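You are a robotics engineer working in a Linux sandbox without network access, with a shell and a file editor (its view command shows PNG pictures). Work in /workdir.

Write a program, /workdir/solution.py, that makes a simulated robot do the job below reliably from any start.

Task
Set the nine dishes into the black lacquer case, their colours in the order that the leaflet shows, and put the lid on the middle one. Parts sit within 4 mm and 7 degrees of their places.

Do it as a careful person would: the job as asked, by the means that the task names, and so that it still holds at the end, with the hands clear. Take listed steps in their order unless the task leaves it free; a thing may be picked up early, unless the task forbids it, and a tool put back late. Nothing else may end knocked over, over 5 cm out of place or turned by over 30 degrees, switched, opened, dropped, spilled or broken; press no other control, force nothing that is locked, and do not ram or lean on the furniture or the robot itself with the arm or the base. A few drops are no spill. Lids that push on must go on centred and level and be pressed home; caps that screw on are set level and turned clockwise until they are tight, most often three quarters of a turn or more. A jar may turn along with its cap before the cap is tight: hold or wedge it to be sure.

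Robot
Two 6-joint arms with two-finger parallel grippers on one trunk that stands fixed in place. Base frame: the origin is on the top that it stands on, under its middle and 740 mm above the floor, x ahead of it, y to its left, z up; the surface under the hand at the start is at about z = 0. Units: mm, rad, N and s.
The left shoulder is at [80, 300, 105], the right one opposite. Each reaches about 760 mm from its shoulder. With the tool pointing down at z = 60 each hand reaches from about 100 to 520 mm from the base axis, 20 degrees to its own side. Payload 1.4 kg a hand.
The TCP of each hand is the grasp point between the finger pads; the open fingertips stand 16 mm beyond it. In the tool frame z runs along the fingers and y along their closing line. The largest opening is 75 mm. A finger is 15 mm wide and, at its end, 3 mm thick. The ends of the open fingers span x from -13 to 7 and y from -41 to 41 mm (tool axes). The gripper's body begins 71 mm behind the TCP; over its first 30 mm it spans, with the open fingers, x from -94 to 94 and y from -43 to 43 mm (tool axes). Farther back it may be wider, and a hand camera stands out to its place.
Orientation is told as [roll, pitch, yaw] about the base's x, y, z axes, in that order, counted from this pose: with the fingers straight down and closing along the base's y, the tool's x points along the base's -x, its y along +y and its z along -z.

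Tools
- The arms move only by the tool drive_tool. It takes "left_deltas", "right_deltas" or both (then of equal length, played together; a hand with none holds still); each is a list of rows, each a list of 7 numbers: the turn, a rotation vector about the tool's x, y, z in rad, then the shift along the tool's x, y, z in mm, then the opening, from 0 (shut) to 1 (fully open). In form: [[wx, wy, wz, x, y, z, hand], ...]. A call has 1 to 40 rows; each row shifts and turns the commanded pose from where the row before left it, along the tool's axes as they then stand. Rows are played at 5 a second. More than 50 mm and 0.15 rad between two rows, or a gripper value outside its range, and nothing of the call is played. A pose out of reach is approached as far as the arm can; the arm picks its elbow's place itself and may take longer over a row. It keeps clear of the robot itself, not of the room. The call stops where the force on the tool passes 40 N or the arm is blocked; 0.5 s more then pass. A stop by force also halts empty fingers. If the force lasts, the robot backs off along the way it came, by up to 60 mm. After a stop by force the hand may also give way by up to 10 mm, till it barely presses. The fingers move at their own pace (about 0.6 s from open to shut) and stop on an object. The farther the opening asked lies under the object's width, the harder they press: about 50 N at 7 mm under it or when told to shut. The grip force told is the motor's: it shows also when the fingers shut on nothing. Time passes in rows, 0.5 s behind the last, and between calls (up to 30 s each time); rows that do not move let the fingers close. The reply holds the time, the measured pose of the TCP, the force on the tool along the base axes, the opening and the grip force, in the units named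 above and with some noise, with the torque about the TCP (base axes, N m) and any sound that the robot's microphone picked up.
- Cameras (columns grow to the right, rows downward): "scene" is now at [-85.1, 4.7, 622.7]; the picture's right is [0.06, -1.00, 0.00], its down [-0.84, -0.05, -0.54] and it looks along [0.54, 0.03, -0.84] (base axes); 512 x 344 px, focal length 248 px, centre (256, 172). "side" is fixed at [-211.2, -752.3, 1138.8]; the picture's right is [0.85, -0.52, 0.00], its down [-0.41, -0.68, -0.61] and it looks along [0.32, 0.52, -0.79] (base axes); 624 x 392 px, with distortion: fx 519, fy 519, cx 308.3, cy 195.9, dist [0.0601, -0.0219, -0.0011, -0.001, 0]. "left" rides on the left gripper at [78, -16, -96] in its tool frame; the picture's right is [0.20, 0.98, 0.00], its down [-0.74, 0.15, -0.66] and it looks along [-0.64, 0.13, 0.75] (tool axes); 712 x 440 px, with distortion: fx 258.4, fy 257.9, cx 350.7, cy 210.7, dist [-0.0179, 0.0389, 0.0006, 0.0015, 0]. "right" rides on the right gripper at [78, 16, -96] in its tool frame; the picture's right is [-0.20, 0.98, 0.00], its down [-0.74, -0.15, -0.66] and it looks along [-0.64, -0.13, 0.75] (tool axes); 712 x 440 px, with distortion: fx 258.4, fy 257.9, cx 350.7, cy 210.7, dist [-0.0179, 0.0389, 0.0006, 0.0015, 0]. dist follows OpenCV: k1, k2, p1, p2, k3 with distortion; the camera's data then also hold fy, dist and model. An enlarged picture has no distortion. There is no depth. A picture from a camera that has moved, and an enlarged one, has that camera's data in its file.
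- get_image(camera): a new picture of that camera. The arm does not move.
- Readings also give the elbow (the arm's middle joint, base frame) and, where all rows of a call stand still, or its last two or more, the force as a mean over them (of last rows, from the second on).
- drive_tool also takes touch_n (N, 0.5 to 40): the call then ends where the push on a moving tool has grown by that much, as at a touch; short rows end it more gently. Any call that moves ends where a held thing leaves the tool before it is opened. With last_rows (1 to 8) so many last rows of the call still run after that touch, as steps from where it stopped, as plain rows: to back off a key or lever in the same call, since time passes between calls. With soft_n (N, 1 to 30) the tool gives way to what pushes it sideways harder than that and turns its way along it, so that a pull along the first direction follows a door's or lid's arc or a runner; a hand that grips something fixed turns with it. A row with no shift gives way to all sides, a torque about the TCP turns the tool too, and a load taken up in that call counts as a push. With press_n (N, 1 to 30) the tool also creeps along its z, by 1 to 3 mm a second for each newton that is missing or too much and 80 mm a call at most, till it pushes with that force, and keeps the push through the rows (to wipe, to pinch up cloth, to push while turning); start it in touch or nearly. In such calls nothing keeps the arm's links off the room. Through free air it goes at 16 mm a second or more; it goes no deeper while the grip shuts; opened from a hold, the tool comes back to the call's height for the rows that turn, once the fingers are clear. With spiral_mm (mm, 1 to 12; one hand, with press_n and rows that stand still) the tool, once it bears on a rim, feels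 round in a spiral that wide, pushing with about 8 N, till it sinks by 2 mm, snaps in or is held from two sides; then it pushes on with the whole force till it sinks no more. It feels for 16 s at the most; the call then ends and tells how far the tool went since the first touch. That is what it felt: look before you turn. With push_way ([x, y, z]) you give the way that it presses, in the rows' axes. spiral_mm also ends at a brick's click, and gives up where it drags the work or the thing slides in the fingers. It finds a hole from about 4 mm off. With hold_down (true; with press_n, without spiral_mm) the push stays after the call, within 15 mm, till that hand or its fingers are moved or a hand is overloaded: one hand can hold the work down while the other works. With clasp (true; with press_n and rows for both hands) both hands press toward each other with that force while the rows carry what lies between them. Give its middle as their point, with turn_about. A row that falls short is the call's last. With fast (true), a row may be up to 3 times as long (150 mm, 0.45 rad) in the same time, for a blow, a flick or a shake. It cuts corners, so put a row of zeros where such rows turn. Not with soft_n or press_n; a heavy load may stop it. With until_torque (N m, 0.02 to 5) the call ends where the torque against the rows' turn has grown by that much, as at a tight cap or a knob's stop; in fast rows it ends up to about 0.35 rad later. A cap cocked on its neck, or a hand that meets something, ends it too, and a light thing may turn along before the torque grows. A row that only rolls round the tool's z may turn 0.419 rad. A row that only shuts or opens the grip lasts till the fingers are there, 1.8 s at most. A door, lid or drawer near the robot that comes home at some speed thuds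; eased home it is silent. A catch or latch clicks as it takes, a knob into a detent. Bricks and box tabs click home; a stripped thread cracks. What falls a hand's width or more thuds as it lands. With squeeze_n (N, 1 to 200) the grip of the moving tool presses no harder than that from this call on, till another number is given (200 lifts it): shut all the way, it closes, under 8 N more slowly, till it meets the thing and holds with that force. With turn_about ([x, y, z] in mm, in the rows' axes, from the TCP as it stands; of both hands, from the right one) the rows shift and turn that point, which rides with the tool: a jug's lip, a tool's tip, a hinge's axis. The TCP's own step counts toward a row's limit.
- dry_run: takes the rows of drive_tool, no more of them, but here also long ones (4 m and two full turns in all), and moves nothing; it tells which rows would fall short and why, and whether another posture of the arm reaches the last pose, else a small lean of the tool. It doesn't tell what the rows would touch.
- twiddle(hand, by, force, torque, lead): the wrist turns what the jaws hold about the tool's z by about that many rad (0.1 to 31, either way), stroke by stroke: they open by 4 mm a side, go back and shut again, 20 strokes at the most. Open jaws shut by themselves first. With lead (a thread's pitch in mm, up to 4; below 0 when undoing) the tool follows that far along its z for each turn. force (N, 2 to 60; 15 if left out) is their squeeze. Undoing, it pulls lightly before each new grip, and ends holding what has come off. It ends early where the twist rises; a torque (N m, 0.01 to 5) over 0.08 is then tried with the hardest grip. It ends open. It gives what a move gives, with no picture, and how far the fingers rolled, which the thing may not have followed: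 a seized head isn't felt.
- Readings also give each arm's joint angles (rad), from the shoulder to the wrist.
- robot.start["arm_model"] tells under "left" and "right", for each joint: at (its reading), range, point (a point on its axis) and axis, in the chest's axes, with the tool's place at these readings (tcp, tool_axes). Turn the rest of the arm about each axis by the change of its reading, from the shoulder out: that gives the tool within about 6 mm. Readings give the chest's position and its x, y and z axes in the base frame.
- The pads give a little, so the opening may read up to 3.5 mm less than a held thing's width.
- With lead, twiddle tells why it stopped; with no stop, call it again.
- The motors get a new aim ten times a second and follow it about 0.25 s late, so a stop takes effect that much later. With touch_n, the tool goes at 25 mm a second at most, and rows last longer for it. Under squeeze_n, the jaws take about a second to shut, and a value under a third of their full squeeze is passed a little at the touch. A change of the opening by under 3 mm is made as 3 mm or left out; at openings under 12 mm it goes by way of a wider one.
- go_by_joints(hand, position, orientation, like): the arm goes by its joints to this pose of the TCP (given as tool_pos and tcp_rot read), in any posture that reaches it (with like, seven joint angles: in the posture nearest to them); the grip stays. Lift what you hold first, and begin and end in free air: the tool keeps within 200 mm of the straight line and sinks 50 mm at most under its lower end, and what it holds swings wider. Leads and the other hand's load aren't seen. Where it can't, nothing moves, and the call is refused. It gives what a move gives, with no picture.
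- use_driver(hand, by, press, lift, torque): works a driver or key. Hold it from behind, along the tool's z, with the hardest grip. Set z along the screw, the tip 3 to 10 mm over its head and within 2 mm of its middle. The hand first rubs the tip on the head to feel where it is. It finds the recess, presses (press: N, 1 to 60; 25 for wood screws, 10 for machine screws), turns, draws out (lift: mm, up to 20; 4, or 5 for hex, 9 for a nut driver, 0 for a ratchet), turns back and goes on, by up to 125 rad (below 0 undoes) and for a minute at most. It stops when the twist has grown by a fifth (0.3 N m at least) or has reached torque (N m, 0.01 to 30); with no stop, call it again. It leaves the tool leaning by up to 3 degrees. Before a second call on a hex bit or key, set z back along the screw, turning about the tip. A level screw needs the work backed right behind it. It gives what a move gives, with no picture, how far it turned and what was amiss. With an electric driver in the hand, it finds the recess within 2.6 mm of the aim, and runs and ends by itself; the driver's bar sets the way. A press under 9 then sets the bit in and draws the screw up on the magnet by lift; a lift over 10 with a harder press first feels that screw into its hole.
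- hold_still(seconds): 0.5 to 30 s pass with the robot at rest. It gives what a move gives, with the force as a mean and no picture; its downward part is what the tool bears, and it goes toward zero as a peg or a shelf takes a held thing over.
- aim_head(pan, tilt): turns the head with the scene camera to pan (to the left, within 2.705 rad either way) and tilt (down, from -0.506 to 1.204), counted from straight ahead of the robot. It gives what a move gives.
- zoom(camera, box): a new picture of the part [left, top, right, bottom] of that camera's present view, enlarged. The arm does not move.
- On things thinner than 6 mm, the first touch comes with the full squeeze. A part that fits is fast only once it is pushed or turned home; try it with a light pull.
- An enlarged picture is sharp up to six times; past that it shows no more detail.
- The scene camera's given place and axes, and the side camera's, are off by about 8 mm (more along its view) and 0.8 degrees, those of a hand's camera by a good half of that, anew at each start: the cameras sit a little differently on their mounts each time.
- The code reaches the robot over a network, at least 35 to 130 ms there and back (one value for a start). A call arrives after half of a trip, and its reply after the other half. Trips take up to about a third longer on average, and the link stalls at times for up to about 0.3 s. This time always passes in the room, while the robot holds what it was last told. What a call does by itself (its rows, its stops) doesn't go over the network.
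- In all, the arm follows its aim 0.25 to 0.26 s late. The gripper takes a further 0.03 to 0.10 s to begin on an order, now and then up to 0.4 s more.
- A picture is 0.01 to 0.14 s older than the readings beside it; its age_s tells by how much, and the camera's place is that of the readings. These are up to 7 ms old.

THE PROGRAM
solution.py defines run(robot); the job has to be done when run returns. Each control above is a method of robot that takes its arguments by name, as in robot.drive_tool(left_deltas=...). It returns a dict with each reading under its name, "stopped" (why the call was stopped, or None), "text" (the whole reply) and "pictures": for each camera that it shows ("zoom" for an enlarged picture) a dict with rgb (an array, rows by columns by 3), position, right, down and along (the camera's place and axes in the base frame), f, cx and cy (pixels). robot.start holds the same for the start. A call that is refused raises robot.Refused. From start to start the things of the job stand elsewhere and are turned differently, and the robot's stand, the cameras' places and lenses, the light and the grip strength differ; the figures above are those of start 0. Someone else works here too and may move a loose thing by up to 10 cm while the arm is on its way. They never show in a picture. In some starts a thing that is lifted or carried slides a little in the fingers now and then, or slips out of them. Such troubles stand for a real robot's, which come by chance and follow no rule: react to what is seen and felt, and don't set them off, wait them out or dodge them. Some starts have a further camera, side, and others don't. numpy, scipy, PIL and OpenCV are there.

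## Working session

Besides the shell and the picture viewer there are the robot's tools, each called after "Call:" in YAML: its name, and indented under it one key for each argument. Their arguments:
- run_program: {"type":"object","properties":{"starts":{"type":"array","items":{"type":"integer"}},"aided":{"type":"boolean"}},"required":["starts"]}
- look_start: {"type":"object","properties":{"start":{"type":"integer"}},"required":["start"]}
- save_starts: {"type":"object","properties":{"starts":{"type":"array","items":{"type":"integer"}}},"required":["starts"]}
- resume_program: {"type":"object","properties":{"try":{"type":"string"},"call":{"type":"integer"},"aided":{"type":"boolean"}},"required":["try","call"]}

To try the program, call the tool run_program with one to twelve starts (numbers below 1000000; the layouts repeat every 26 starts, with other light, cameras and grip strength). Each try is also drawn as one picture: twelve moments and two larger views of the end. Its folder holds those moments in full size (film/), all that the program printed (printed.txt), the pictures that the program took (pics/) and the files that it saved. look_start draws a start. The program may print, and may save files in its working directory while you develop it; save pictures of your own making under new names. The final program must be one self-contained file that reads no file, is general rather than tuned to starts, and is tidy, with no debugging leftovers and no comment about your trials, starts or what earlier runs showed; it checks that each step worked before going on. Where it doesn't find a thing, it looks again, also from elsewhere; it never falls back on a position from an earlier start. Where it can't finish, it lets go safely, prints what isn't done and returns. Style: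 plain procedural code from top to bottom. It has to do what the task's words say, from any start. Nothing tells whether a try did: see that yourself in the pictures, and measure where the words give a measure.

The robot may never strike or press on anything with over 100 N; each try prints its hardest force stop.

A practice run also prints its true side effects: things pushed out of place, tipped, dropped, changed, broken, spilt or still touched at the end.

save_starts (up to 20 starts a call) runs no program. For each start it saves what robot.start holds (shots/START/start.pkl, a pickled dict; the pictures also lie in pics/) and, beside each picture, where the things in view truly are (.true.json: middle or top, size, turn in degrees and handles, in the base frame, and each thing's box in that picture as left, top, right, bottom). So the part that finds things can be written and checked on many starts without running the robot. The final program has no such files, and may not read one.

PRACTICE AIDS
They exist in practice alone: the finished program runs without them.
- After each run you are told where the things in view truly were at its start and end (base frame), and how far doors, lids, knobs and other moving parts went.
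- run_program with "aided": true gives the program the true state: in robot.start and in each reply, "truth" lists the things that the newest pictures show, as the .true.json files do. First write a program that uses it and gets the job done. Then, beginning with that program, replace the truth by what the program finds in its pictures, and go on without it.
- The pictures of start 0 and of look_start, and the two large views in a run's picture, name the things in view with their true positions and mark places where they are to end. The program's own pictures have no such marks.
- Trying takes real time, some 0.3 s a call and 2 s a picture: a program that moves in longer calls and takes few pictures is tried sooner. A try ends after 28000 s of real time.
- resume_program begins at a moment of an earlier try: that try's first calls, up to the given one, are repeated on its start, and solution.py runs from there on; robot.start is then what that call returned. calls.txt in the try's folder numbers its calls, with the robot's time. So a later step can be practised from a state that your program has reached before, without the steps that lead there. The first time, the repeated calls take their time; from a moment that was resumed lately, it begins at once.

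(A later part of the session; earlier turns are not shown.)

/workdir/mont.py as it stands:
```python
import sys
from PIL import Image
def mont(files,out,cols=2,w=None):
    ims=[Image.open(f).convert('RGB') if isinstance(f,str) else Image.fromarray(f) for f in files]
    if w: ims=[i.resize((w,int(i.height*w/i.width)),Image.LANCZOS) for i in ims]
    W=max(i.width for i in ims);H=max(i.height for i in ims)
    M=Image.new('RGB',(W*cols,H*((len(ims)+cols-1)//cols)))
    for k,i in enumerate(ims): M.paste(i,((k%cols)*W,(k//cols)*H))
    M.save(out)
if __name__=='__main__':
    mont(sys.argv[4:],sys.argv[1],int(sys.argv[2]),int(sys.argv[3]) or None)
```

View /workdir/m1.png

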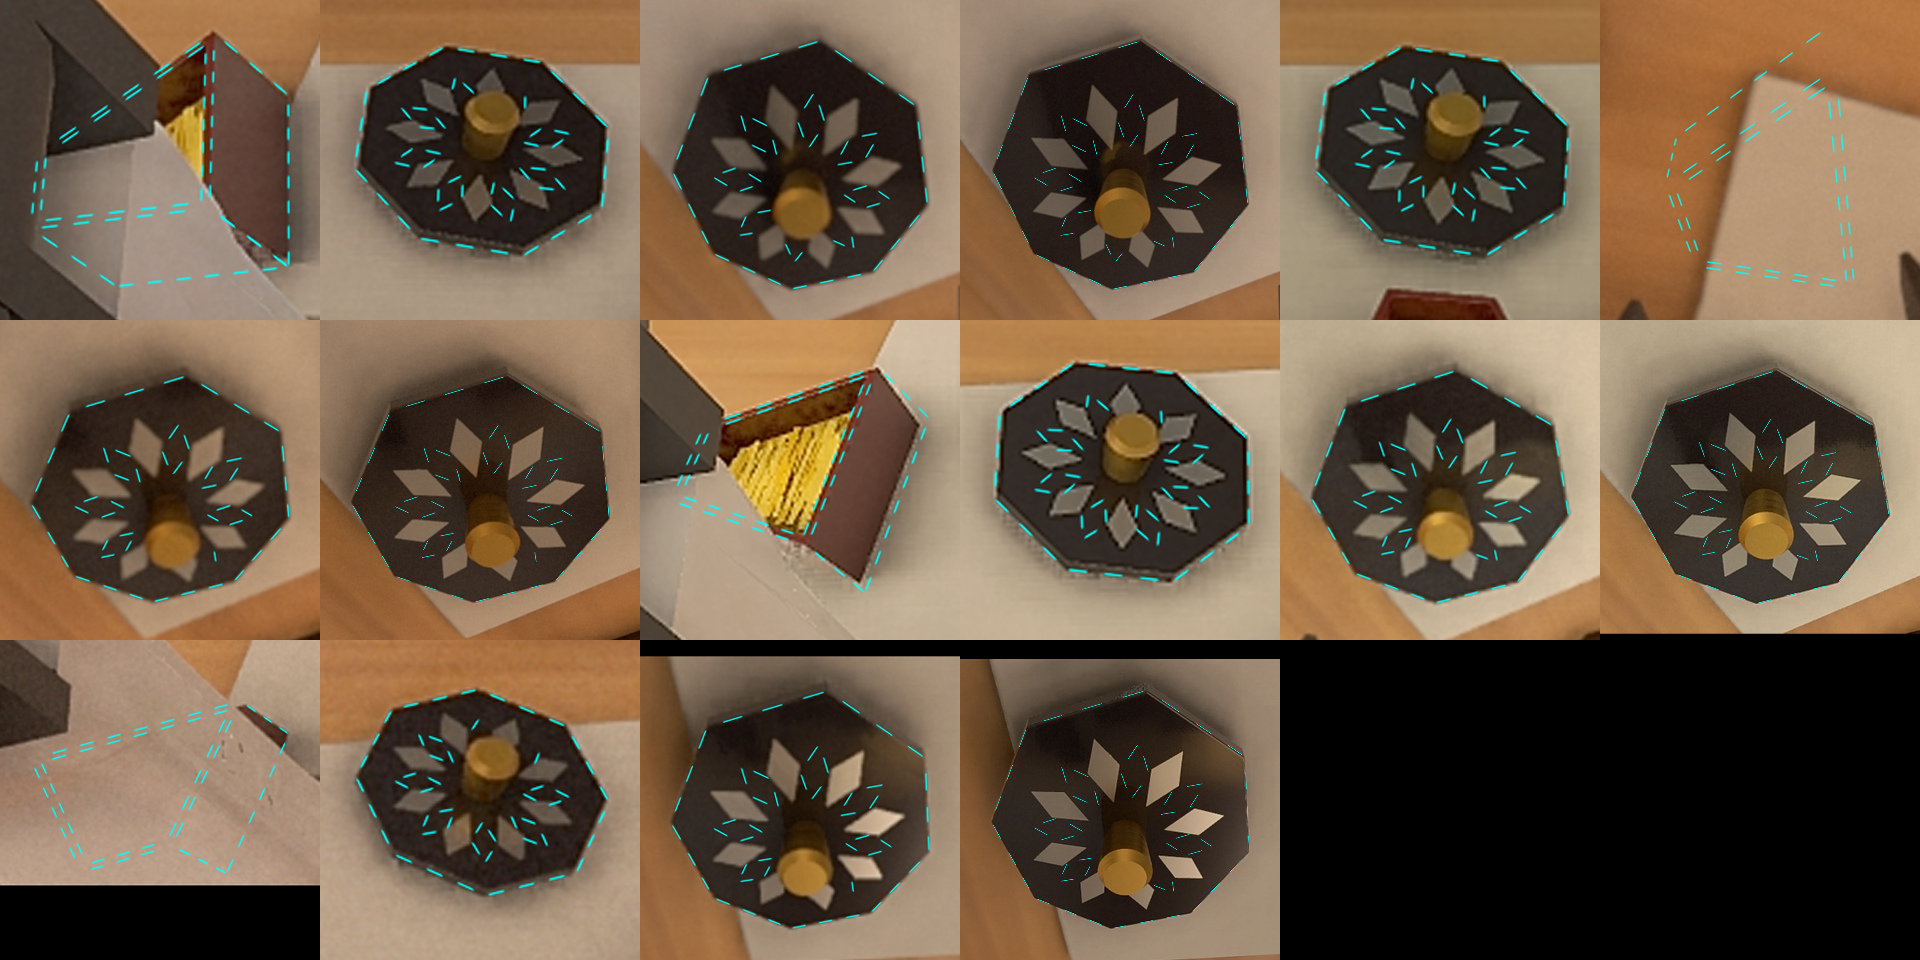

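```bash
cd /workdir && ls -la && cat src/a_head.py && cat src/b_shapes.py
```

```text
total 141200
drwxr-xr-x  7 agent agent      4096 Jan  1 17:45 .
drwxr-xr-x 22 root  root       4096 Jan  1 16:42 ..
-rw-r--r--  1 agent agent 101989040 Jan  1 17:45 V.pkl
-rw-r--r--  1 agent agent  37921285 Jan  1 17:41 V2.pkl
-rwxr-xr-x  1 agent agent        35 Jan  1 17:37 build.sh
-rw-r--r--  1 agent agent      4980 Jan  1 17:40 cal.py
-rw-r--r--  1 agent agent      2025 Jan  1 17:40 cal2.py
-rw-r--r--  1 agent agent      1206 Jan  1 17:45 dev.py
-rw-r--r--  1 agent agent      2778 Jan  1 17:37 exp2.py
-rw-r--r--  1 agent agent      3252 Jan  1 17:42 exp3.py
-rw-r--r--  1 agent agent      1300 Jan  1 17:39 geo.py
-rw-r--r--  1 agent agent      1992 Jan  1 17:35 kin.py
-rw-r--r--  1 agent agent       293 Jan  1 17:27 lay.py
-rw-r--r--  1 agent agent   1815496 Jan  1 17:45 m1.png
-rw-r--r--  1 agent agent   2761396 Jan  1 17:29 m2.png
-rw-r--r--  1 agent agent       554 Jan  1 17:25 mont.py
drwxr-xr-x  2 agent agent      4096 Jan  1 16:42 pics
-rw-r--r--  1 agent agent      1482 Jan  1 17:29 plotlay.py
drwxr-xr-x 16 agent agent      4096 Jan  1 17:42 runs
drwxr-xr-x 34 agent agent      4096 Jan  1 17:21 shots
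-rw-r--r--  1 agent agent      5244 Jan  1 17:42 solution.py
drwxr-xr-x  2 agent agent      4096 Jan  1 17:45 src
drwxr-xr-x  3 agent agent      4096 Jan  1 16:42 start0
-rw-r--r--  1 agent agent      1263 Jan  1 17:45 t1.py
"""Set nine dishes into the lacquer case as the leaflet shows, and put the lid on the middle one.

Poses are 4 x 4 matrices, lengths are in mm and angles in rad. A thing's own frame stands on the
middle of its underside; a ring dish's y axis points at its narrow end.
"""
import cv2
import numpy as np
from scipy.ndimage import gaussian_filter1d, maximum_filter
from scipy.optimize import linear_sum_assignment
from scipy.spatial import ConvexHull
from scipy.spatial.transform import Rotation

UP = np.array([0.0, 0.0, 1.0])
EIGHTH = np.pi / 4


# ---------------------------------------------------------------- poses

def turn(vector):
    """The rotation matrix of a rotation vector."""
    return cv2.Rodrigues(np.asarray(vector, float))[0]


def turn_of(matrix):
    """The rotation vector of a rotation matrix or pose."""
    return Rotation.from_matrix(matrix[:3, :3]).as_rotvec()


def frame(place=(0, 0, 0), axes=None):
    pose = np.eye(4)
    pose[:3, 3] = place
    if axes is not None:
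        pose[:3, :3] = axes
    return pose


def upright(place, yaw):
    return frame(place, turn([0, 0, yaw]))


def inverse(pose):
    return frame(-pose[:3, :3].T @ pose[:3, 3], pose[:3, :3].T)


def carry(pose, points):
    return np.asarray(points) @ pose[:3, :3].T + pose[:3, 3]


def nudged(pose, step):
    """The pose after a shift and a turn along its own axes."""
    return pose @ frame(step[:3], turn(step[3:]))


def step_between(start, end):
    change = inverse(start) @ end
    return np.r_[change[:3, 3], turn_of(change)]


def yaw_of(pose):
    return np.arctan2(pose[1, 0] - pose[0, 1], pose[0, 0] + pose[1, 1])


def lean_of(pose):
    return np.arccos(np.clip(pose[2, 2], -1, 1))


def wrapped(angle, period=2 * np.pi):
    return (angle + period / 2) % period - period / 2


def unit(vector):
    return vector / (np.linalg.norm(vector, axis=-1, keepdims=True) + 1e-12)


# ---------------------------------------------------------------- the shapes of the things

G = dict(dish_wide=41.0, dish_deep=29.0, dish_narrow=17.0, dish_high=36.0, wall=2.8, bowl=42.0, bowl_high=48.0, bwall=2.8,
         case=106.0, case_high=18.0, floor=4.0, rib_top=6.0, rib_in=52.0, rib_out=105.0, rib=2.3,
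         lid=42.0, lid_top=10.0, d0=14.0, d1=23.0, d2=32.0, dw=4.5, knob=8.0)
EDGE_NOISE = 0.6


def octagon(apothem):
    angles = EIGHTH * (np.arange(8) + 0.5)
    return apothem / np.cos(EIGHTH / 2) * np.c_[np.cos(angles), np.sin(angles)]


def at_height(outline, z):
    return np.c_[outline, np.full(len(outline), z)]


def sides_of(outline):
    """The ends and the outward normal of each side of a level, anticlockwise outline."""
    return [(a, b, unit(np.cross(b - a, UP))) for a, b in zip(outline, np.roll(outline, -1, 0))]


def inset(outline, by):
    normals = np.array([normal[:2] for _, _, normal in sides_of(at_height(outline, 0))])
    both = normals + np.roll(normals, 1, 0)
    return outline - by * both / (both * normals).sum(1, keepdims=True)


def prism(outline, low, high):
    return np.r_[at_height(outline, low), at_height(outline, high)]


def planes_of(points):
    return np.unique(ConvexHull(points).equations.round(6), axis=0)


def blocks_at(shape, pose):
    return [planes @ inverse(pose) for planes in shape["blocks"]]


def edge(a, b, across, face=UP, width=0.0, light=0, weight=1.0, piece=11.0):
    """An edge cut into pieces. It borders the face that lies across from it and looks along face.

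    With a width it is the middle of a band of red lacquer; else light tells whether the face is
    lighter (1) or darker (-1) than what lies beside it.
    """
    count = max(1, round(np.linalg.norm(b - a) / piece))
    return [{"a": a + (b - a) * (k + 0.1) / count, "b": a + (b - a) * (k + 0.9) / count, "across": across,
             "face": face, "width": width, "light": light, "weight": weight} for k in range(count)]


def shape_of(pieces, solids, hull):
    """Edges to fit, blocks that hide edges, and the corners of the hull."""
    return {"edges": {key: np.array([piece[key] for piece in pieces], float) for key in pieces[0]},
            "blocks": [planes_of(solid) for solid in solids], "hull": hull}


def dish_shape(outline, height, wall):
    pieces = []
    for a, b, out in sides_of(at_height(inset(outline, wall / 2), height)):
        pieces += edge(a + 2 * unit(b - a), b - 2 * unit(b - a), -out, width=wall)
    for a, b, out in sides_of(at_height(outline, 0)):
        pieces += edge(a, b, UP, out, weight=0.25)
        pieces += edge(a, a + height * UP, unit(b - a), out, weight=0.2)
        pieces += edge(b, b + height * UP, unit(a - b), out, weight=0.2)
    return shape_of(pieces, [prism(inset(outline, 0.4), 0.4, height - 0.4)], prism(outline, 0, height))


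def case_shape():
    pieces, walls = [], []
    for a, b, out in sides_of(at_height(octagon(G["case"]), G["case_high"])):
        pieces += edge(a, b, -out, light=-1, weight=0.7)
        top = np.array([a - 0.4 * out, b - 0.4 * out, a - 4 * out, b - 4 * out])
        walls.append(prism(top[:, :2], 0, G["case_high"] - 0.4))
    for along in unit(at_height(octagon(1), 0)):
        inner, outer = (along * G[key] + UP * G["rib_top"] for key in ("rib_in", "rib_out"))
        aside = np.cross(UP, along)
        pieces += edge(inner, outer, aside, width=G["rib"])
    return shape_of(pieces, walls, prism(octagon(G["case"]), 0, G["case_high"]))


def lid_shape():
    pieces = []
    for a, b, out in sides_of(at_height(octagon(G["lid"]), G["lid_top"])):
        pieces += edge(a, b, -out, light=-1)
    for along in unit(at_height(octagon(1), 0)):
        aside = np.cross(UP, along) * G["dw"]
        inlay = np.array([along * G["d0"], along * G["d1"] - aside, along * G["d2"], along * G["d1"] + aside])
        for a, b, out in sides_of(inlay + UP * G["lid_top"]):
            pieces += edge(a, b, -out, light=1, weight=0.6)
    return shape_of(pieces, [prism(octagon(G["knob"] + 1), G["lid_top"], 32)], prism(octagon(G["lid"]), 0, G["lid_top"]))


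def ring_outline():
    return np.array([[-G["dish_wide"], -G["dish_deep"]], [G["dish_wide"], -G["dish_deep"]],
                     [G["dish_narrow"], G["dish_deep"]], [-G["dish_narrow"], G["dish_deep"]]])


def shapes():
    return {"ring": dish_shape(ring_outline(), G["dish_high"], G["wall"]),
            "bowl": dish_shape(octagon(G["bowl"]), G["bowl_high"], G["bwall"]), "case": case_shape(), "lid": lid_shape()}
```

```bash
cd /workdir && cat src/c_vision.py && cat dev.py && cat t1.py
```

```text
# ---------------------------------------------------------------- fitting shapes to pictures

def view_of(picture, pose=None):
    """A picture made ready for fitting; pose is where its camera is believed to be."""
    if pose is None:
        axes = np.c_[picture["right"], picture["down"], picture["along"]]
        pose = frame(picture["position"], Rotation.from_matrix(axes).as_matrix())
    rgb = picture["rgb"].astype(np.float32)
    gain = np.clip(170 / np.percentile(rgb[::4, ::4, 0], 90), 0.8, 1.8)
    return {"pose": pose, "tone": 16 * np.sqrt(gain * rgb + 2), "rgb": rgb,
            "focal": np.array([picture["f"], picture.get("fy", picture["f"])]),
            "centre": np.array([picture["cx"], picture["cy"]]) - 0.5,
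            "dist": picture.get("dist", np.zeros(5)), "blocks": []}


def project(view, points):
    """The pixels of points of the base frame; those behind the camera land far outside."""
    local = carry(inverse(view["pose"]), points)
    x, y = np.moveaxis(np.clip(local[..., :2] / np.maximum(local[..., 2:], 1), -3, 3), -1, 0)
    k1, k2, p1, p2, k3 = view["dist"]
    r = x * x + y * y
    grow = 1 + r * (k1 + r * (k2 + r * k3))
    flat = np.stack([x * grow + 2 * p1 * x * y + p2 * (r + 2 * x * x),
                     y * grow + 2 * p2 * x * y + p1 * (r + 2 * y * y)], -1)
    return view["centre"] + view["focal"] * flat


def point_under(view, pixel, height):
    """Where the ray of a pixel meets the level plane at that height."""
    ray = view["pose"][:3, :3] @ np.r_[(np.asarray(pixel) - view["centre"]) / view["focal"], 1]
    return view["pose"][:3, 3] + ray * (height - view["pose"][2, 3]) / ray[2]


def in_picture(view, pixels, border=2):
    rows, columns = view["rgb"].shape[:2]
    return np.all((pixels > border) & (pixels < [columns - 1 - border, rows - 1 - border]), -1)


def sample(image, pixels):
    grid = pixels.reshape(len(pixels), -1, 2).astype(np.float32)
    found = cv2.remap(image, grid, None, cv2.INTER_LINEAR, borderMode=cv2.BORDER_REPLICATE)
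    return found.reshape(pixels.shape[:-1] + image.shape[2:])


def hidden(eye, points, blocks):
    """Which points lie behind or within one of the convex blocks, each given by its planes."""
    covered = np.zeros(len(points), bool)
    for planes in blocks:
        at_eye = planes[:, :3] @ eye + planes[:, 3]
        rate = (points - eye) @ planes[:, :3].T
        crossing = -at_eye / np.where(np.abs(rate) < 1e-9, 1e-9, rate)
        enters = np.where(rate < 0, crossing, 0).max(1)
        leaves = np.where(rate >= 0, crossing, 1).min(1)
        covered |= enters < leaves
    return covered


def visible_edges(view, shape, pose):
    """The pieces of a shape's edges that the camera can see."""
    edges, eye = shape["edges"], view["pose"][:3, 3]
    blocks = view["blocks"] + blocks_at(shape, pose)
    seen = np.ones(len(edges["a"]), bool)
    for end in "ab":
        points = carry(pose, edges[end])
        seen &= in_picture(view, project(view, points)) & ~hidden(eye, points, blocks)
    towards = unit(carry(inverse(pose), eye) - edges["a"])
    seen &= (towards * edges["face"]).sum(1) > 0.2
    seen &= np.abs((towards * unit(edges["b"] - edges["a"])).sum(1)) < 0.95
    return {key: value[seen] for key, value in edges.items()}


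def edge_profiles(view, edges, pose, reach, spacing):
    """How well the picture answers each piece of edge at offsets across it, up to reach pixels."""
    middle = (edges["a"] + edges["b"]) / 2
    a, b, m, aside = (project(view, carry(pose, points))
                      for points in (edges["a"], edges["b"], middle, middle + edges["across"]))
    normal = unit(b - a)[:, ::-1] * [1, -1]
    scale = ((aside - m) * normal).sum(1)
    normal *= np.where(scale < 0, -1, 1)[:, None]
    half = np.abs(scale) * edges["width"] / 2
    half = np.where(half > 0, np.maximum(half, 1.0), 0)
    count = int((reach + half.max() + 4) / spacing)
    offsets = np.arange(-count, count + 1) * spacing
    line = m[:, None] + (b - a)[:, None] * np.linspace(-0.5, 0.5, 9)[:, None]
    tone = sample(view["tone"], line[:, None] + (normal[:, None] * offsets[:, None])[:, :, None]).mean(2)
    slope = gaussian_filter1d(tone, 0.7 / spacing, axis=1, order=1) / spacing
    steep = np.linalg.norm(slope, axis=2)
    sharp = steep / (steep + 6)
    colour = tone ** 2 / 256
    red = colour @ [1, -2, 1] / (colour.sum(2) + 30)

    def shifted(values, by):
        index = np.clip(np.arange(len(offsets)) + np.round(by / spacing)[:, None], 0, len(offsets) - 1)
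        return np.take_along_axis(values, index.astype(int), 1)

    outer, inner = shifted(sharp, -half), shifted(sharp, half)
    outer = outer * (0.45 + 0.55 * np.clip((red - shifted(red, -half - 2)) / 0.12, 0, 1))
    band = np.clip((red - 0.04) / 0.16, 0, 1) * (outer + inner + 2 * np.sqrt(outer * inner)) / 4
    band *= np.where(half[:, None] > 2.5, 1 - 0.6 * sharp, 1)
    rise = slope.sum(2) / (np.sqrt(3) * steep + 1e-6) * edges["light"][:, None]
    step = sharp * np.where(edges["light"][:, None] == 0, 1, np.clip(0.5 + rise, 0.15, 1))
    answer = np.where(half[:, None] > 0, band, step)
    answer *= in_picture(view, m[:, None] + normal[:, None] * offsets[:, None], 0)
    centre = carry(pose, middle)
    motion = np.concatenate([np.broadcast_to(np.eye(3), (len(m), 3, 3)), np.cross(np.eye(3), middle[:, None])], 1)
    moved = project(view, centre[:, None] + 1e-3 * motion @ pose[:3, :3].T)
    jacobian = ((moved - m[:, None]) * normal[:, None]).sum(2) / 1e-3
    return {"offsets": offsets, "answer": answer, "steep": steep, "half": half, "jacobian": jacobian}


def search_step(view, shape, pose, prior, spread, share):
    """The best step from pose that many starts find; they are drawn from a share of the spread."""
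    edges = visible_edges(view, shape, pose)
    if len(edges["a"]) < 6:
        return np.zeros(6)
    probe = edge_profiles(view, edges, pose, 1, 1.0)["jacobian"] * spread
    reach = float(np.clip(2.5 * share * np.median(np.linalg.norm(probe, axis=1)), 4, 60))
    spacing = 0.5 if reach < 14 else 1.0
    found = edge_profiles(view, edges, pose, reach, spacing)
    offsets, jacobian = found["offsets"], found["jacobian"] * spread
    answer = (found["answer"] ** 2 * edges["weight"][:, None]).astype(np.float32)
    home = step_between(pose, prior) / spread
    pieces = np.arange(len(answer))

    def look_up(table, steps):
        index = np.round((steps @ jacobian.T - offsets[0]) / spacing).astype(int)
        return table[pieces, np.clip(index, 0, len(offsets) - 1)]

    def worth(table, steps):
        return look_up(table, steps).sum(1) - 0.06 * ((steps - home) ** 2).sum(1)

    steps = np.random.default_rng(0).normal(size=(4000, 6)) * share
    steps[0] = 0
    widths = [width for width in (6.0, 3.5, 2.0, 1.2) if width < reach / 2.5]
    kept = np.zeros((0, 6))
    for width in widths:
        span = int(2.5 * width / spacing)
        near = np.lib.stride_tricks.sliding_window_view(np.pad(answer, ((0, 0), (span, span))), 2 * span + 1, 1)
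        near = near * np.exp(-0.5 * (np.arange(-span, span + 1) * spacing / width) ** 2).astype(np.float32)
        pull, target = near.max(2), offsets + (near.argmax(2) - span) * spacing
        kept = np.r_[kept, steps[np.argsort(-worth(pull, steps))[:40]]]
        for _ in range(3):
            weight = look_up(pull, kept) / width ** 2
            normal = (weight[:, None] * jacobian.T) @ jacobian + 0.12 * np.eye(6)
            right = (weight * look_up(target, kept)) @ jacobian + 0.12 * home
            kept = np.linalg.solve(normal, right[..., None])[..., 0]
    return kept[np.argmax(worth(pull, kept))] * spread


def edge_misses(view, edges, pose, window):
    """For each edge near its expected place: the jacobian, how far off it lies and how clear it is."""
    found = edge_profiles(view, edges, pose, window + 1, 0.25)
    offsets, steep, half = found["offsets"], found["steep"], found["half"]
    peak = (steep >= np.roll(steep, 1, 1)) & (steep > np.roll(steep, -1, 1))
    fit = np.where(np.abs(offsets) <= window, found["answer"], 0).max(1)
    pieces = np.arange(len(half))
    misses, weights = [], []
    for side in (-1, 1):
        away = offsets - side * half[:, None]
        merit = np.sqrt(steep) * peak * np.exp(-0.5 * (away / window) ** 2) * (np.abs(away) < 1.5 * window)
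        best = np.clip(merit.argmax(1), 1, len(offsets) - 2)
        before, top, after = (steep[pieces, best + shift] for shift in (-1, 0, 1))
        misses.append(away[pieces, best] + 0.25 * np.clip((before - after) / (2 * (before + after) - 4 * top - 1e-6), -1, 1))
        weights.append((merit.max(1) > 0) * (top / (top + 6)) ** 2 * np.clip(fit / 0.35, 0, 1) * edges["weight"]
                       * np.where(half > 0, 1, 0.5))
    return np.tile(found["jacobian"], (2, 1)), np.concatenate(misses), np.concatenate(weights), fit


def locate(view, shape, prior, shift, lean, yaw=None, rise=None):
    """Fit a shape to a picture, from a prior pose that may be off by about these amounts.

    Gives the pose, the share of the edges in view that the picture bears out, and the pose's covariance.
    """
    spread = np.array([shift, shift, rise or shift, lean, lean, yaw or lean], float)
    pose = prior
    for share in (1.0, 0.4, 0.15):
        pose = nudged(pose, search_step(view, shape, pose, prior, spread, share))
    for window in (1.8, 1.3, 1.0):
        edges = visible_edges(view, shape, pose)
        if len(edges["a"]) < 6:
            return prior, 0.0, np.diag(spread ** 2)
        jacobian, misses, weights, fit = edge_misses(view, edges, pose, window)
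        step, home = np.zeros(6), step_between(pose, prior)
        for _ in range(6):
            weight = weights / (1 + ((misses - jacobian @ step) / (0.4 * window)) ** 2) / EDGE_NOISE ** 2
            normal = (jacobian.T * weight) @ jacobian + np.diag(spread ** -2.0)
            step = np.linalg.solve(normal, jacobian.T @ (weight * misses) + home / spread ** 2)
        pose = nudged(pose, step)
    quality = (np.clip(fit / 0.5, 0, 1) * edges["weight"]).sum() / (edges["weight"].sum() + 2)
    return pose, quality, np.linalg.inv(normal)


import glob,pickle,time,sys
for f in ('a_head','b_shapes','c_vision'): exec(compile(open(f'/workdir/src/{f}.py').read(),f,'exec'))
from mont import mont
def drawfit(view,shape,pose,im=None,k=2,col=(0,255,255)):
    if im is None: im=cv2.resize(np.uint8(255*(view['rgb']/255)**.75),None,fx=k,fy=k,interpolation=cv2.INTER_CUBIC)
    e=visible_edges(view,shape,pose)
    for a,b,c,w in zip(e['a'],e['b'],e['across'],e['width']):
        for s in ((-.5,.5) if w else (0,)):
            u=(project(view,carry(pose,np.array([a,a+(b-a)*.6])+s*w*c))+.5)*k-.5
            cv2.polylines(im,[np.int32(u*16)],False,col,1,cv2.LINE_AA,4)
    return im
def crop(view,shape,pose,im,k=2,size=400):
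    u=(project(view,carry(pose,shape['hull']))+.5)*k;c=(u.max(0)+u.min(0))/2;r=(u.max(0)-u.min(0)).max()*.62
    return cv2.warpAffine(im,np.array([[size/2/r,0,size/2-c[0]*size/2/r],[0,size/2/r,size/2-c[1]*size/2/r]]),(size,size),flags=cv2.INTER_CUBIC)
def kind_of(n): return 'case' if 'case' in n else 'lid' if 'lid' in n else 'bowl' if 'wrap' in n else None if ('board' in n or 'leaf' in n or 'grill' in n) else 'ring'
def true_pose(t): return upright([*t['centre'][:2],t['centre'][2]-t['size'][2]/2],np.radians(t['yaw']))
from dev import *
SH=shapes();V=[];ims=[]
for f in sorted(glob.glob('runs/00[67]*/log.pkl')):
    L=pickle.load(open(f,'rb'));T={t['name']:t for t in L['truth']}
    for l in L['log']:
        tag=l['tag'];v=view_of(l['pic'])
        if tag in('case','casez','z'): names=['lacquer case']
        elif tag in('zl','zr'): names=[n for n in T if kind_of(n) in('ring','bowl','lid') and (T[n]['centre'][1]>0)==(tag=='zl')]
        elif tag.replace(' z','') in T: names=[tag.replace(' z','')]
        else: continue
        for n in names:
            k=kind_of(n);P=true_pose(T[n]);t0=time.time()
            if tag.endswith('z') and l['cam']!='scene': p,q,c=locate(v,SH[k],last,1,.01)
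            else: p,q,c=locate(v,SH[k],P,9,.12 if T[n]['tilt'] else .02 if l['cam']=='scene' else .05,.05)
            last=p;d=step_between(P,p)
            V.append(dict(run=f,l=l,n=n,k=k,pose=p,q=q,P=P,tilt=T[n]['tilt']))
            if q<.7 or k=='lid':
                print(len(ims),f[5:16],l['cam'],tag,n,round(q,2),d[:3].round(1),np.degrees(d[3:]).round(1),round(time.time()-t0,2))
                ims.append(crop(v,SH[k],p,drawfit(v,SH[k],p),size=320))
print(len(V),np.percentile([v['q'] for v in V],[10,50,90]))
pickle.dump(V,open('V.pkl','wb'));mont(ims[:30],'m1.png',6)
```

```bash
cd /workdir && cat kin.py && cat exp3.py && cat lay.py && cat mont.py && cat build.sh
```

```text
import numpy as np
from scipy.spatial.transform import Rotation as Ro
DOWN=np.diag([-1.,1,-1])
JOINTS=[0,1,3,4,5,6]
def rot(v): 
    a=np.linalg.norm(v)
    if a<1e-12: return np.eye(3)
    x,y,z=np.asarray(v)/a;K=np.array([[0,-z,y],[z,0,-x],[-y,x,0]])
    return np.eye(3)+np.sin(a)*K+(1-np.cos(a))*K@K
def rv(R): return Ro.from_matrix(R).as_rotvec()
def fr(R=None,p=(0,0,0)):
    T=np.eye(4)
    if R is not None:T[:3,:3]=R
    T[:3,3]=p;return T
def inv(T): return fr(T[:3,:3].T,-T[:3,:3].T@T[:3,3])
def pose(r,h): return fr(Ro.from_euler('xyz',r[h+'_tcp_rot']).as_matrix()@DOWN,r[h+'_tool_pos'])
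def model(start,h):
    m=start['arm_model'][h];c=np.array(start['chest position'])
    ax=np.array(m['axis'])[JOINTS];ax/=np.linalg.norm(ax,axis=1)[:,None]
    return dict(at=np.array(m['at'])[JOINTS],lim=np.array(m['range'])[JOINTS],pt=np.array(m['point'])[JOINTS]+c,ax=ax,T=fr(Ro.from_matrix(np.array(m['tool_axes']).T).as_matrix(),np.array(m['tcp'])+c))
def fk(m,q,jac=False):
    R=np.eye(3);p=np.zeros(3);A=[];P=[]
    for a,c,d in zip(m['ax'],m['pt'],q-m['at']):
        A.append(R@a);P.append(R@c+p)
        S=rot(a*d);p=R@(c-S@c)+p;R=R@S
    T=fr(R,p)@m['T']
    if not jac: return T
    A=np.array(A);return T,np.r_[np.cross(A,T[:3,3]-np.array(P)).T,A.T]
def ik(m,T,q=None):
    if q is None:
        q=m['at'].copy();q[1:5]=[.8,1.4,.9,1.57]
        d=T[:3,3]-44*T[:3,0]-200*T[:3,2]-m['pt'][0];az=np.arctan2(d[1],d[0]);q[0]=az*m['ax'][0][2]
        yaw=np.arctan2(-T[0,1],T[1,1]);q[5]=((yaw-az+np.pi)%(2*np.pi)-np.pi)*np.sign(m['ax'][5][2])
    q=q.copy()
    for _ in range(30):
        F,J=fk(m,q,True);e=np.r_[T[:3,3]-F[:3,3],200*rv(T[:3,:3]@F[:3,:3].T)];J[3:]*=200
        if np.abs(e).max()<.02: return q
        d=np.linalg.solve(J.T@J+25*np.eye(6),J.T@e);q+=d*min(1,.4/np.abs(d).max())
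    return None
def margin(m,q): return -1 if q is None else min((q-m['lim'][:,0]).min(),(m['lim'][:,1]-q).min())
def down(p,yaw=0,tilt=0): return fr(rot([0,0,yaw])@DOWN@rot([0,tilt,0]),p)
import pickle
S={};LOG=[]
def rows_for(Ts,T0,g):
    out=[]
    for T in Ts:
        d=inv(T0)@T;out.append([*map(float,rv(d[:3,:3])),*map(float,d[:3,3]),g]);T0=T
    return out
def go(h,T,g=1,**kw):
    m=S['m'][h];q0=ik(m,S['cmd'][h]);q1=ik(m,T)
    assert margin(m,q1)>0,(q1,T)
    P=[fk(m,q0+(q1-q0)*t) for t in np.linspace(0,1,11)]
    L=max(max(np.linalg.norm((inv(a)@b)[:3,3])/30,np.linalg.norm(rv((inv(a)@b)[:3,:3]))/.09) for a,b in zip(P,P[1:]))*10
    n=int(L)+2;t=np.linspace(0,1,n+1)[1:];t=t*t*(3-2*t)
    Ts=[fk(m,q0+(q1-q0)*x) for x in t];Ts[-1]=T
    R=rows_for(Ts,S['cmd'][h],g)
    for i in range(0,len(R),40): r=S['robot'].drive_tool(**{h+'_deltas':R[i:i+40]},**kw)
    S['cmd'][h]=T;S['r']=r
    qm=ik(m,pose(r,h));e=pose(r,h)
    if r['stopped']: print(h,r['stopped'],'dq',(q1-q0).round(2),'lag',((q1-qm)*1000).round(0),'err',(e[:3,3]-T[:3,3]).round(1),(rv(e[:3,:3]@T[:3,:3].T)*1000).round(0),'jr',((np.array(r[h+'_joint angles'])[JOINTS]-qm)*1000).round(0))
    return r
def snap(h,tag,box=None):
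    r=S['robot'].zoom(camera=h,box=box) if box else S['robot'].get_image(camera=h)
    p=list(r['pictures'].values())[0]
    LOG.append(dict(tag=tag,cam=h,pic=p,r={k:v for k,v in S['r'].items() if k!='pictures'},cmd=dict(S['cmd'])))

def zoom_at(X,half,tag):
    p=S['scene'];d=np.array(X)-p['position'];z=d@p['along'];u=p['cx']+p['f']*(d@p['right'])/z;v=p['cy']+p['f']*(d@p['down'])/z;k=half*p['f']/z
    snap('scene',tag,[max(0,u-k),max(0,v-k*.67),min(512,u+k),min(344,v+k*.67)])
def run(robot):
    S['robot']=robot;S['r']=robot.start;S['m']={h:model(robot.start,h) for h in('left','right')};S['cmd']={}
    t={x['name']:x for x in robot.start['truth']}
    for h,sg in(('left',1),('right',-1)):
        a=1.9;T=down([60+200*np.cos(a),sg*(300+200*np.sin(a)),140],sg*a,-.0)
        S['cmd'][h]=pose(robot.start,h);go(h,fr(p=[0,0,20])@S['cmd'][h]@fr(rot([0,-.2,0])));go(h,T)
        r=robot.go_by_joints(hand=h,position=list(T[:3,3]),orientation=list(Ro.from_matrix(T[:3,:3]@DOWN).as_euler('xyz')));S['cmd'][h]=T;S['r']=r
    r=robot.aim_head(pan=0.,tilt=1.0);S['r']=r
    snap('scene','all');S['scene']=LOG[-1]['pic']
    t.update({x['name']:x for x in robot.get_image(camera='scene')['truth']});c=np.array(t['lacquer case']['centre'])
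    zoom_at(c,150,'z');zoom_at([c[0]-15,c[1]+325,30],250,'zl');zoom_at([c[0]-15,c[1]-325,30],250,'zr')
    for h,sg in(('left',1),('right',-1)):
        home=S['cmd'][h];snap(h,'park');snap(h,'tips',[230,120,530,300])
        for n,x in t.items():
            if ('dish' in n or 'lid' in n) and 'board' not in n and 'leaf' not in n and x['centre'][1]*sg>0:
                p=np.array(x['centre'],float);az=np.arctan2(p[1]-sg*300,p[0]-60);y=np.radians(x['yaw']);y=az+(y-az+np.pi/2)%np.pi-np.pi/2
                T=down([p[0],p[1],105],y,np.random.uniform(-.4,0))
                if margin(S['m'][h],ik(S['m'][h],T))<.02: print('skip');continue
                go(h,T);snap(h,n)
                if 'wrap' in n or 'lid' in n or 'beef' in n or 'cucu' in n: snap(h,n+' z',[220,0,520,190])
        go(h,home)
    pickle.dump(dict(log=LOG,truth=list(t.values())+[x for x in robot.start['truth'] if 'board' in x['name']],start={k:v for k,v in robot.start.items() if k!='pictures'}),open('log.pkl','wb'))
import json,glob,pickle,numpy as np
def truth(s):
    T={}
    for f in glob.glob(f'/workdir/shots/{s}/pics/*.true.json'):
        for t in json.load(open(f))['things']:
            n=t['name']
            if 'board' in n: n+=' L' if t['centre'][1]>0 else ' R'
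            T[n]=t
    return T
import sys
from PIL import Image
def mont(files,out,cols=2,w=None):
    ims=[Image.open(f).convert('RGB') if isinstance(f,str) else Image.fromarray(f) for f in files]
    if w: ims=[i.resize((w,int(i.height*w/i.width)),Image.LANCZOS) for i in ims]
    W=max(i.width for i in ims);H=max(i.height for i in ims)
    M=Image.new('RGB',(W*cols,H*((len(ims)+cols-1)//cols)))
    for k,i in enumerate(ims): M.paste(i,((k%cols)*W,(k//cols)*H))
    M.save(out)
if __name__=='__main__':
    mont(sys.argv[4:],sys.argv[1],int(sys.argv[2]),int(sys.argv[3]) or None)
#!/bin/bash
cat "$@" > solution.py
```

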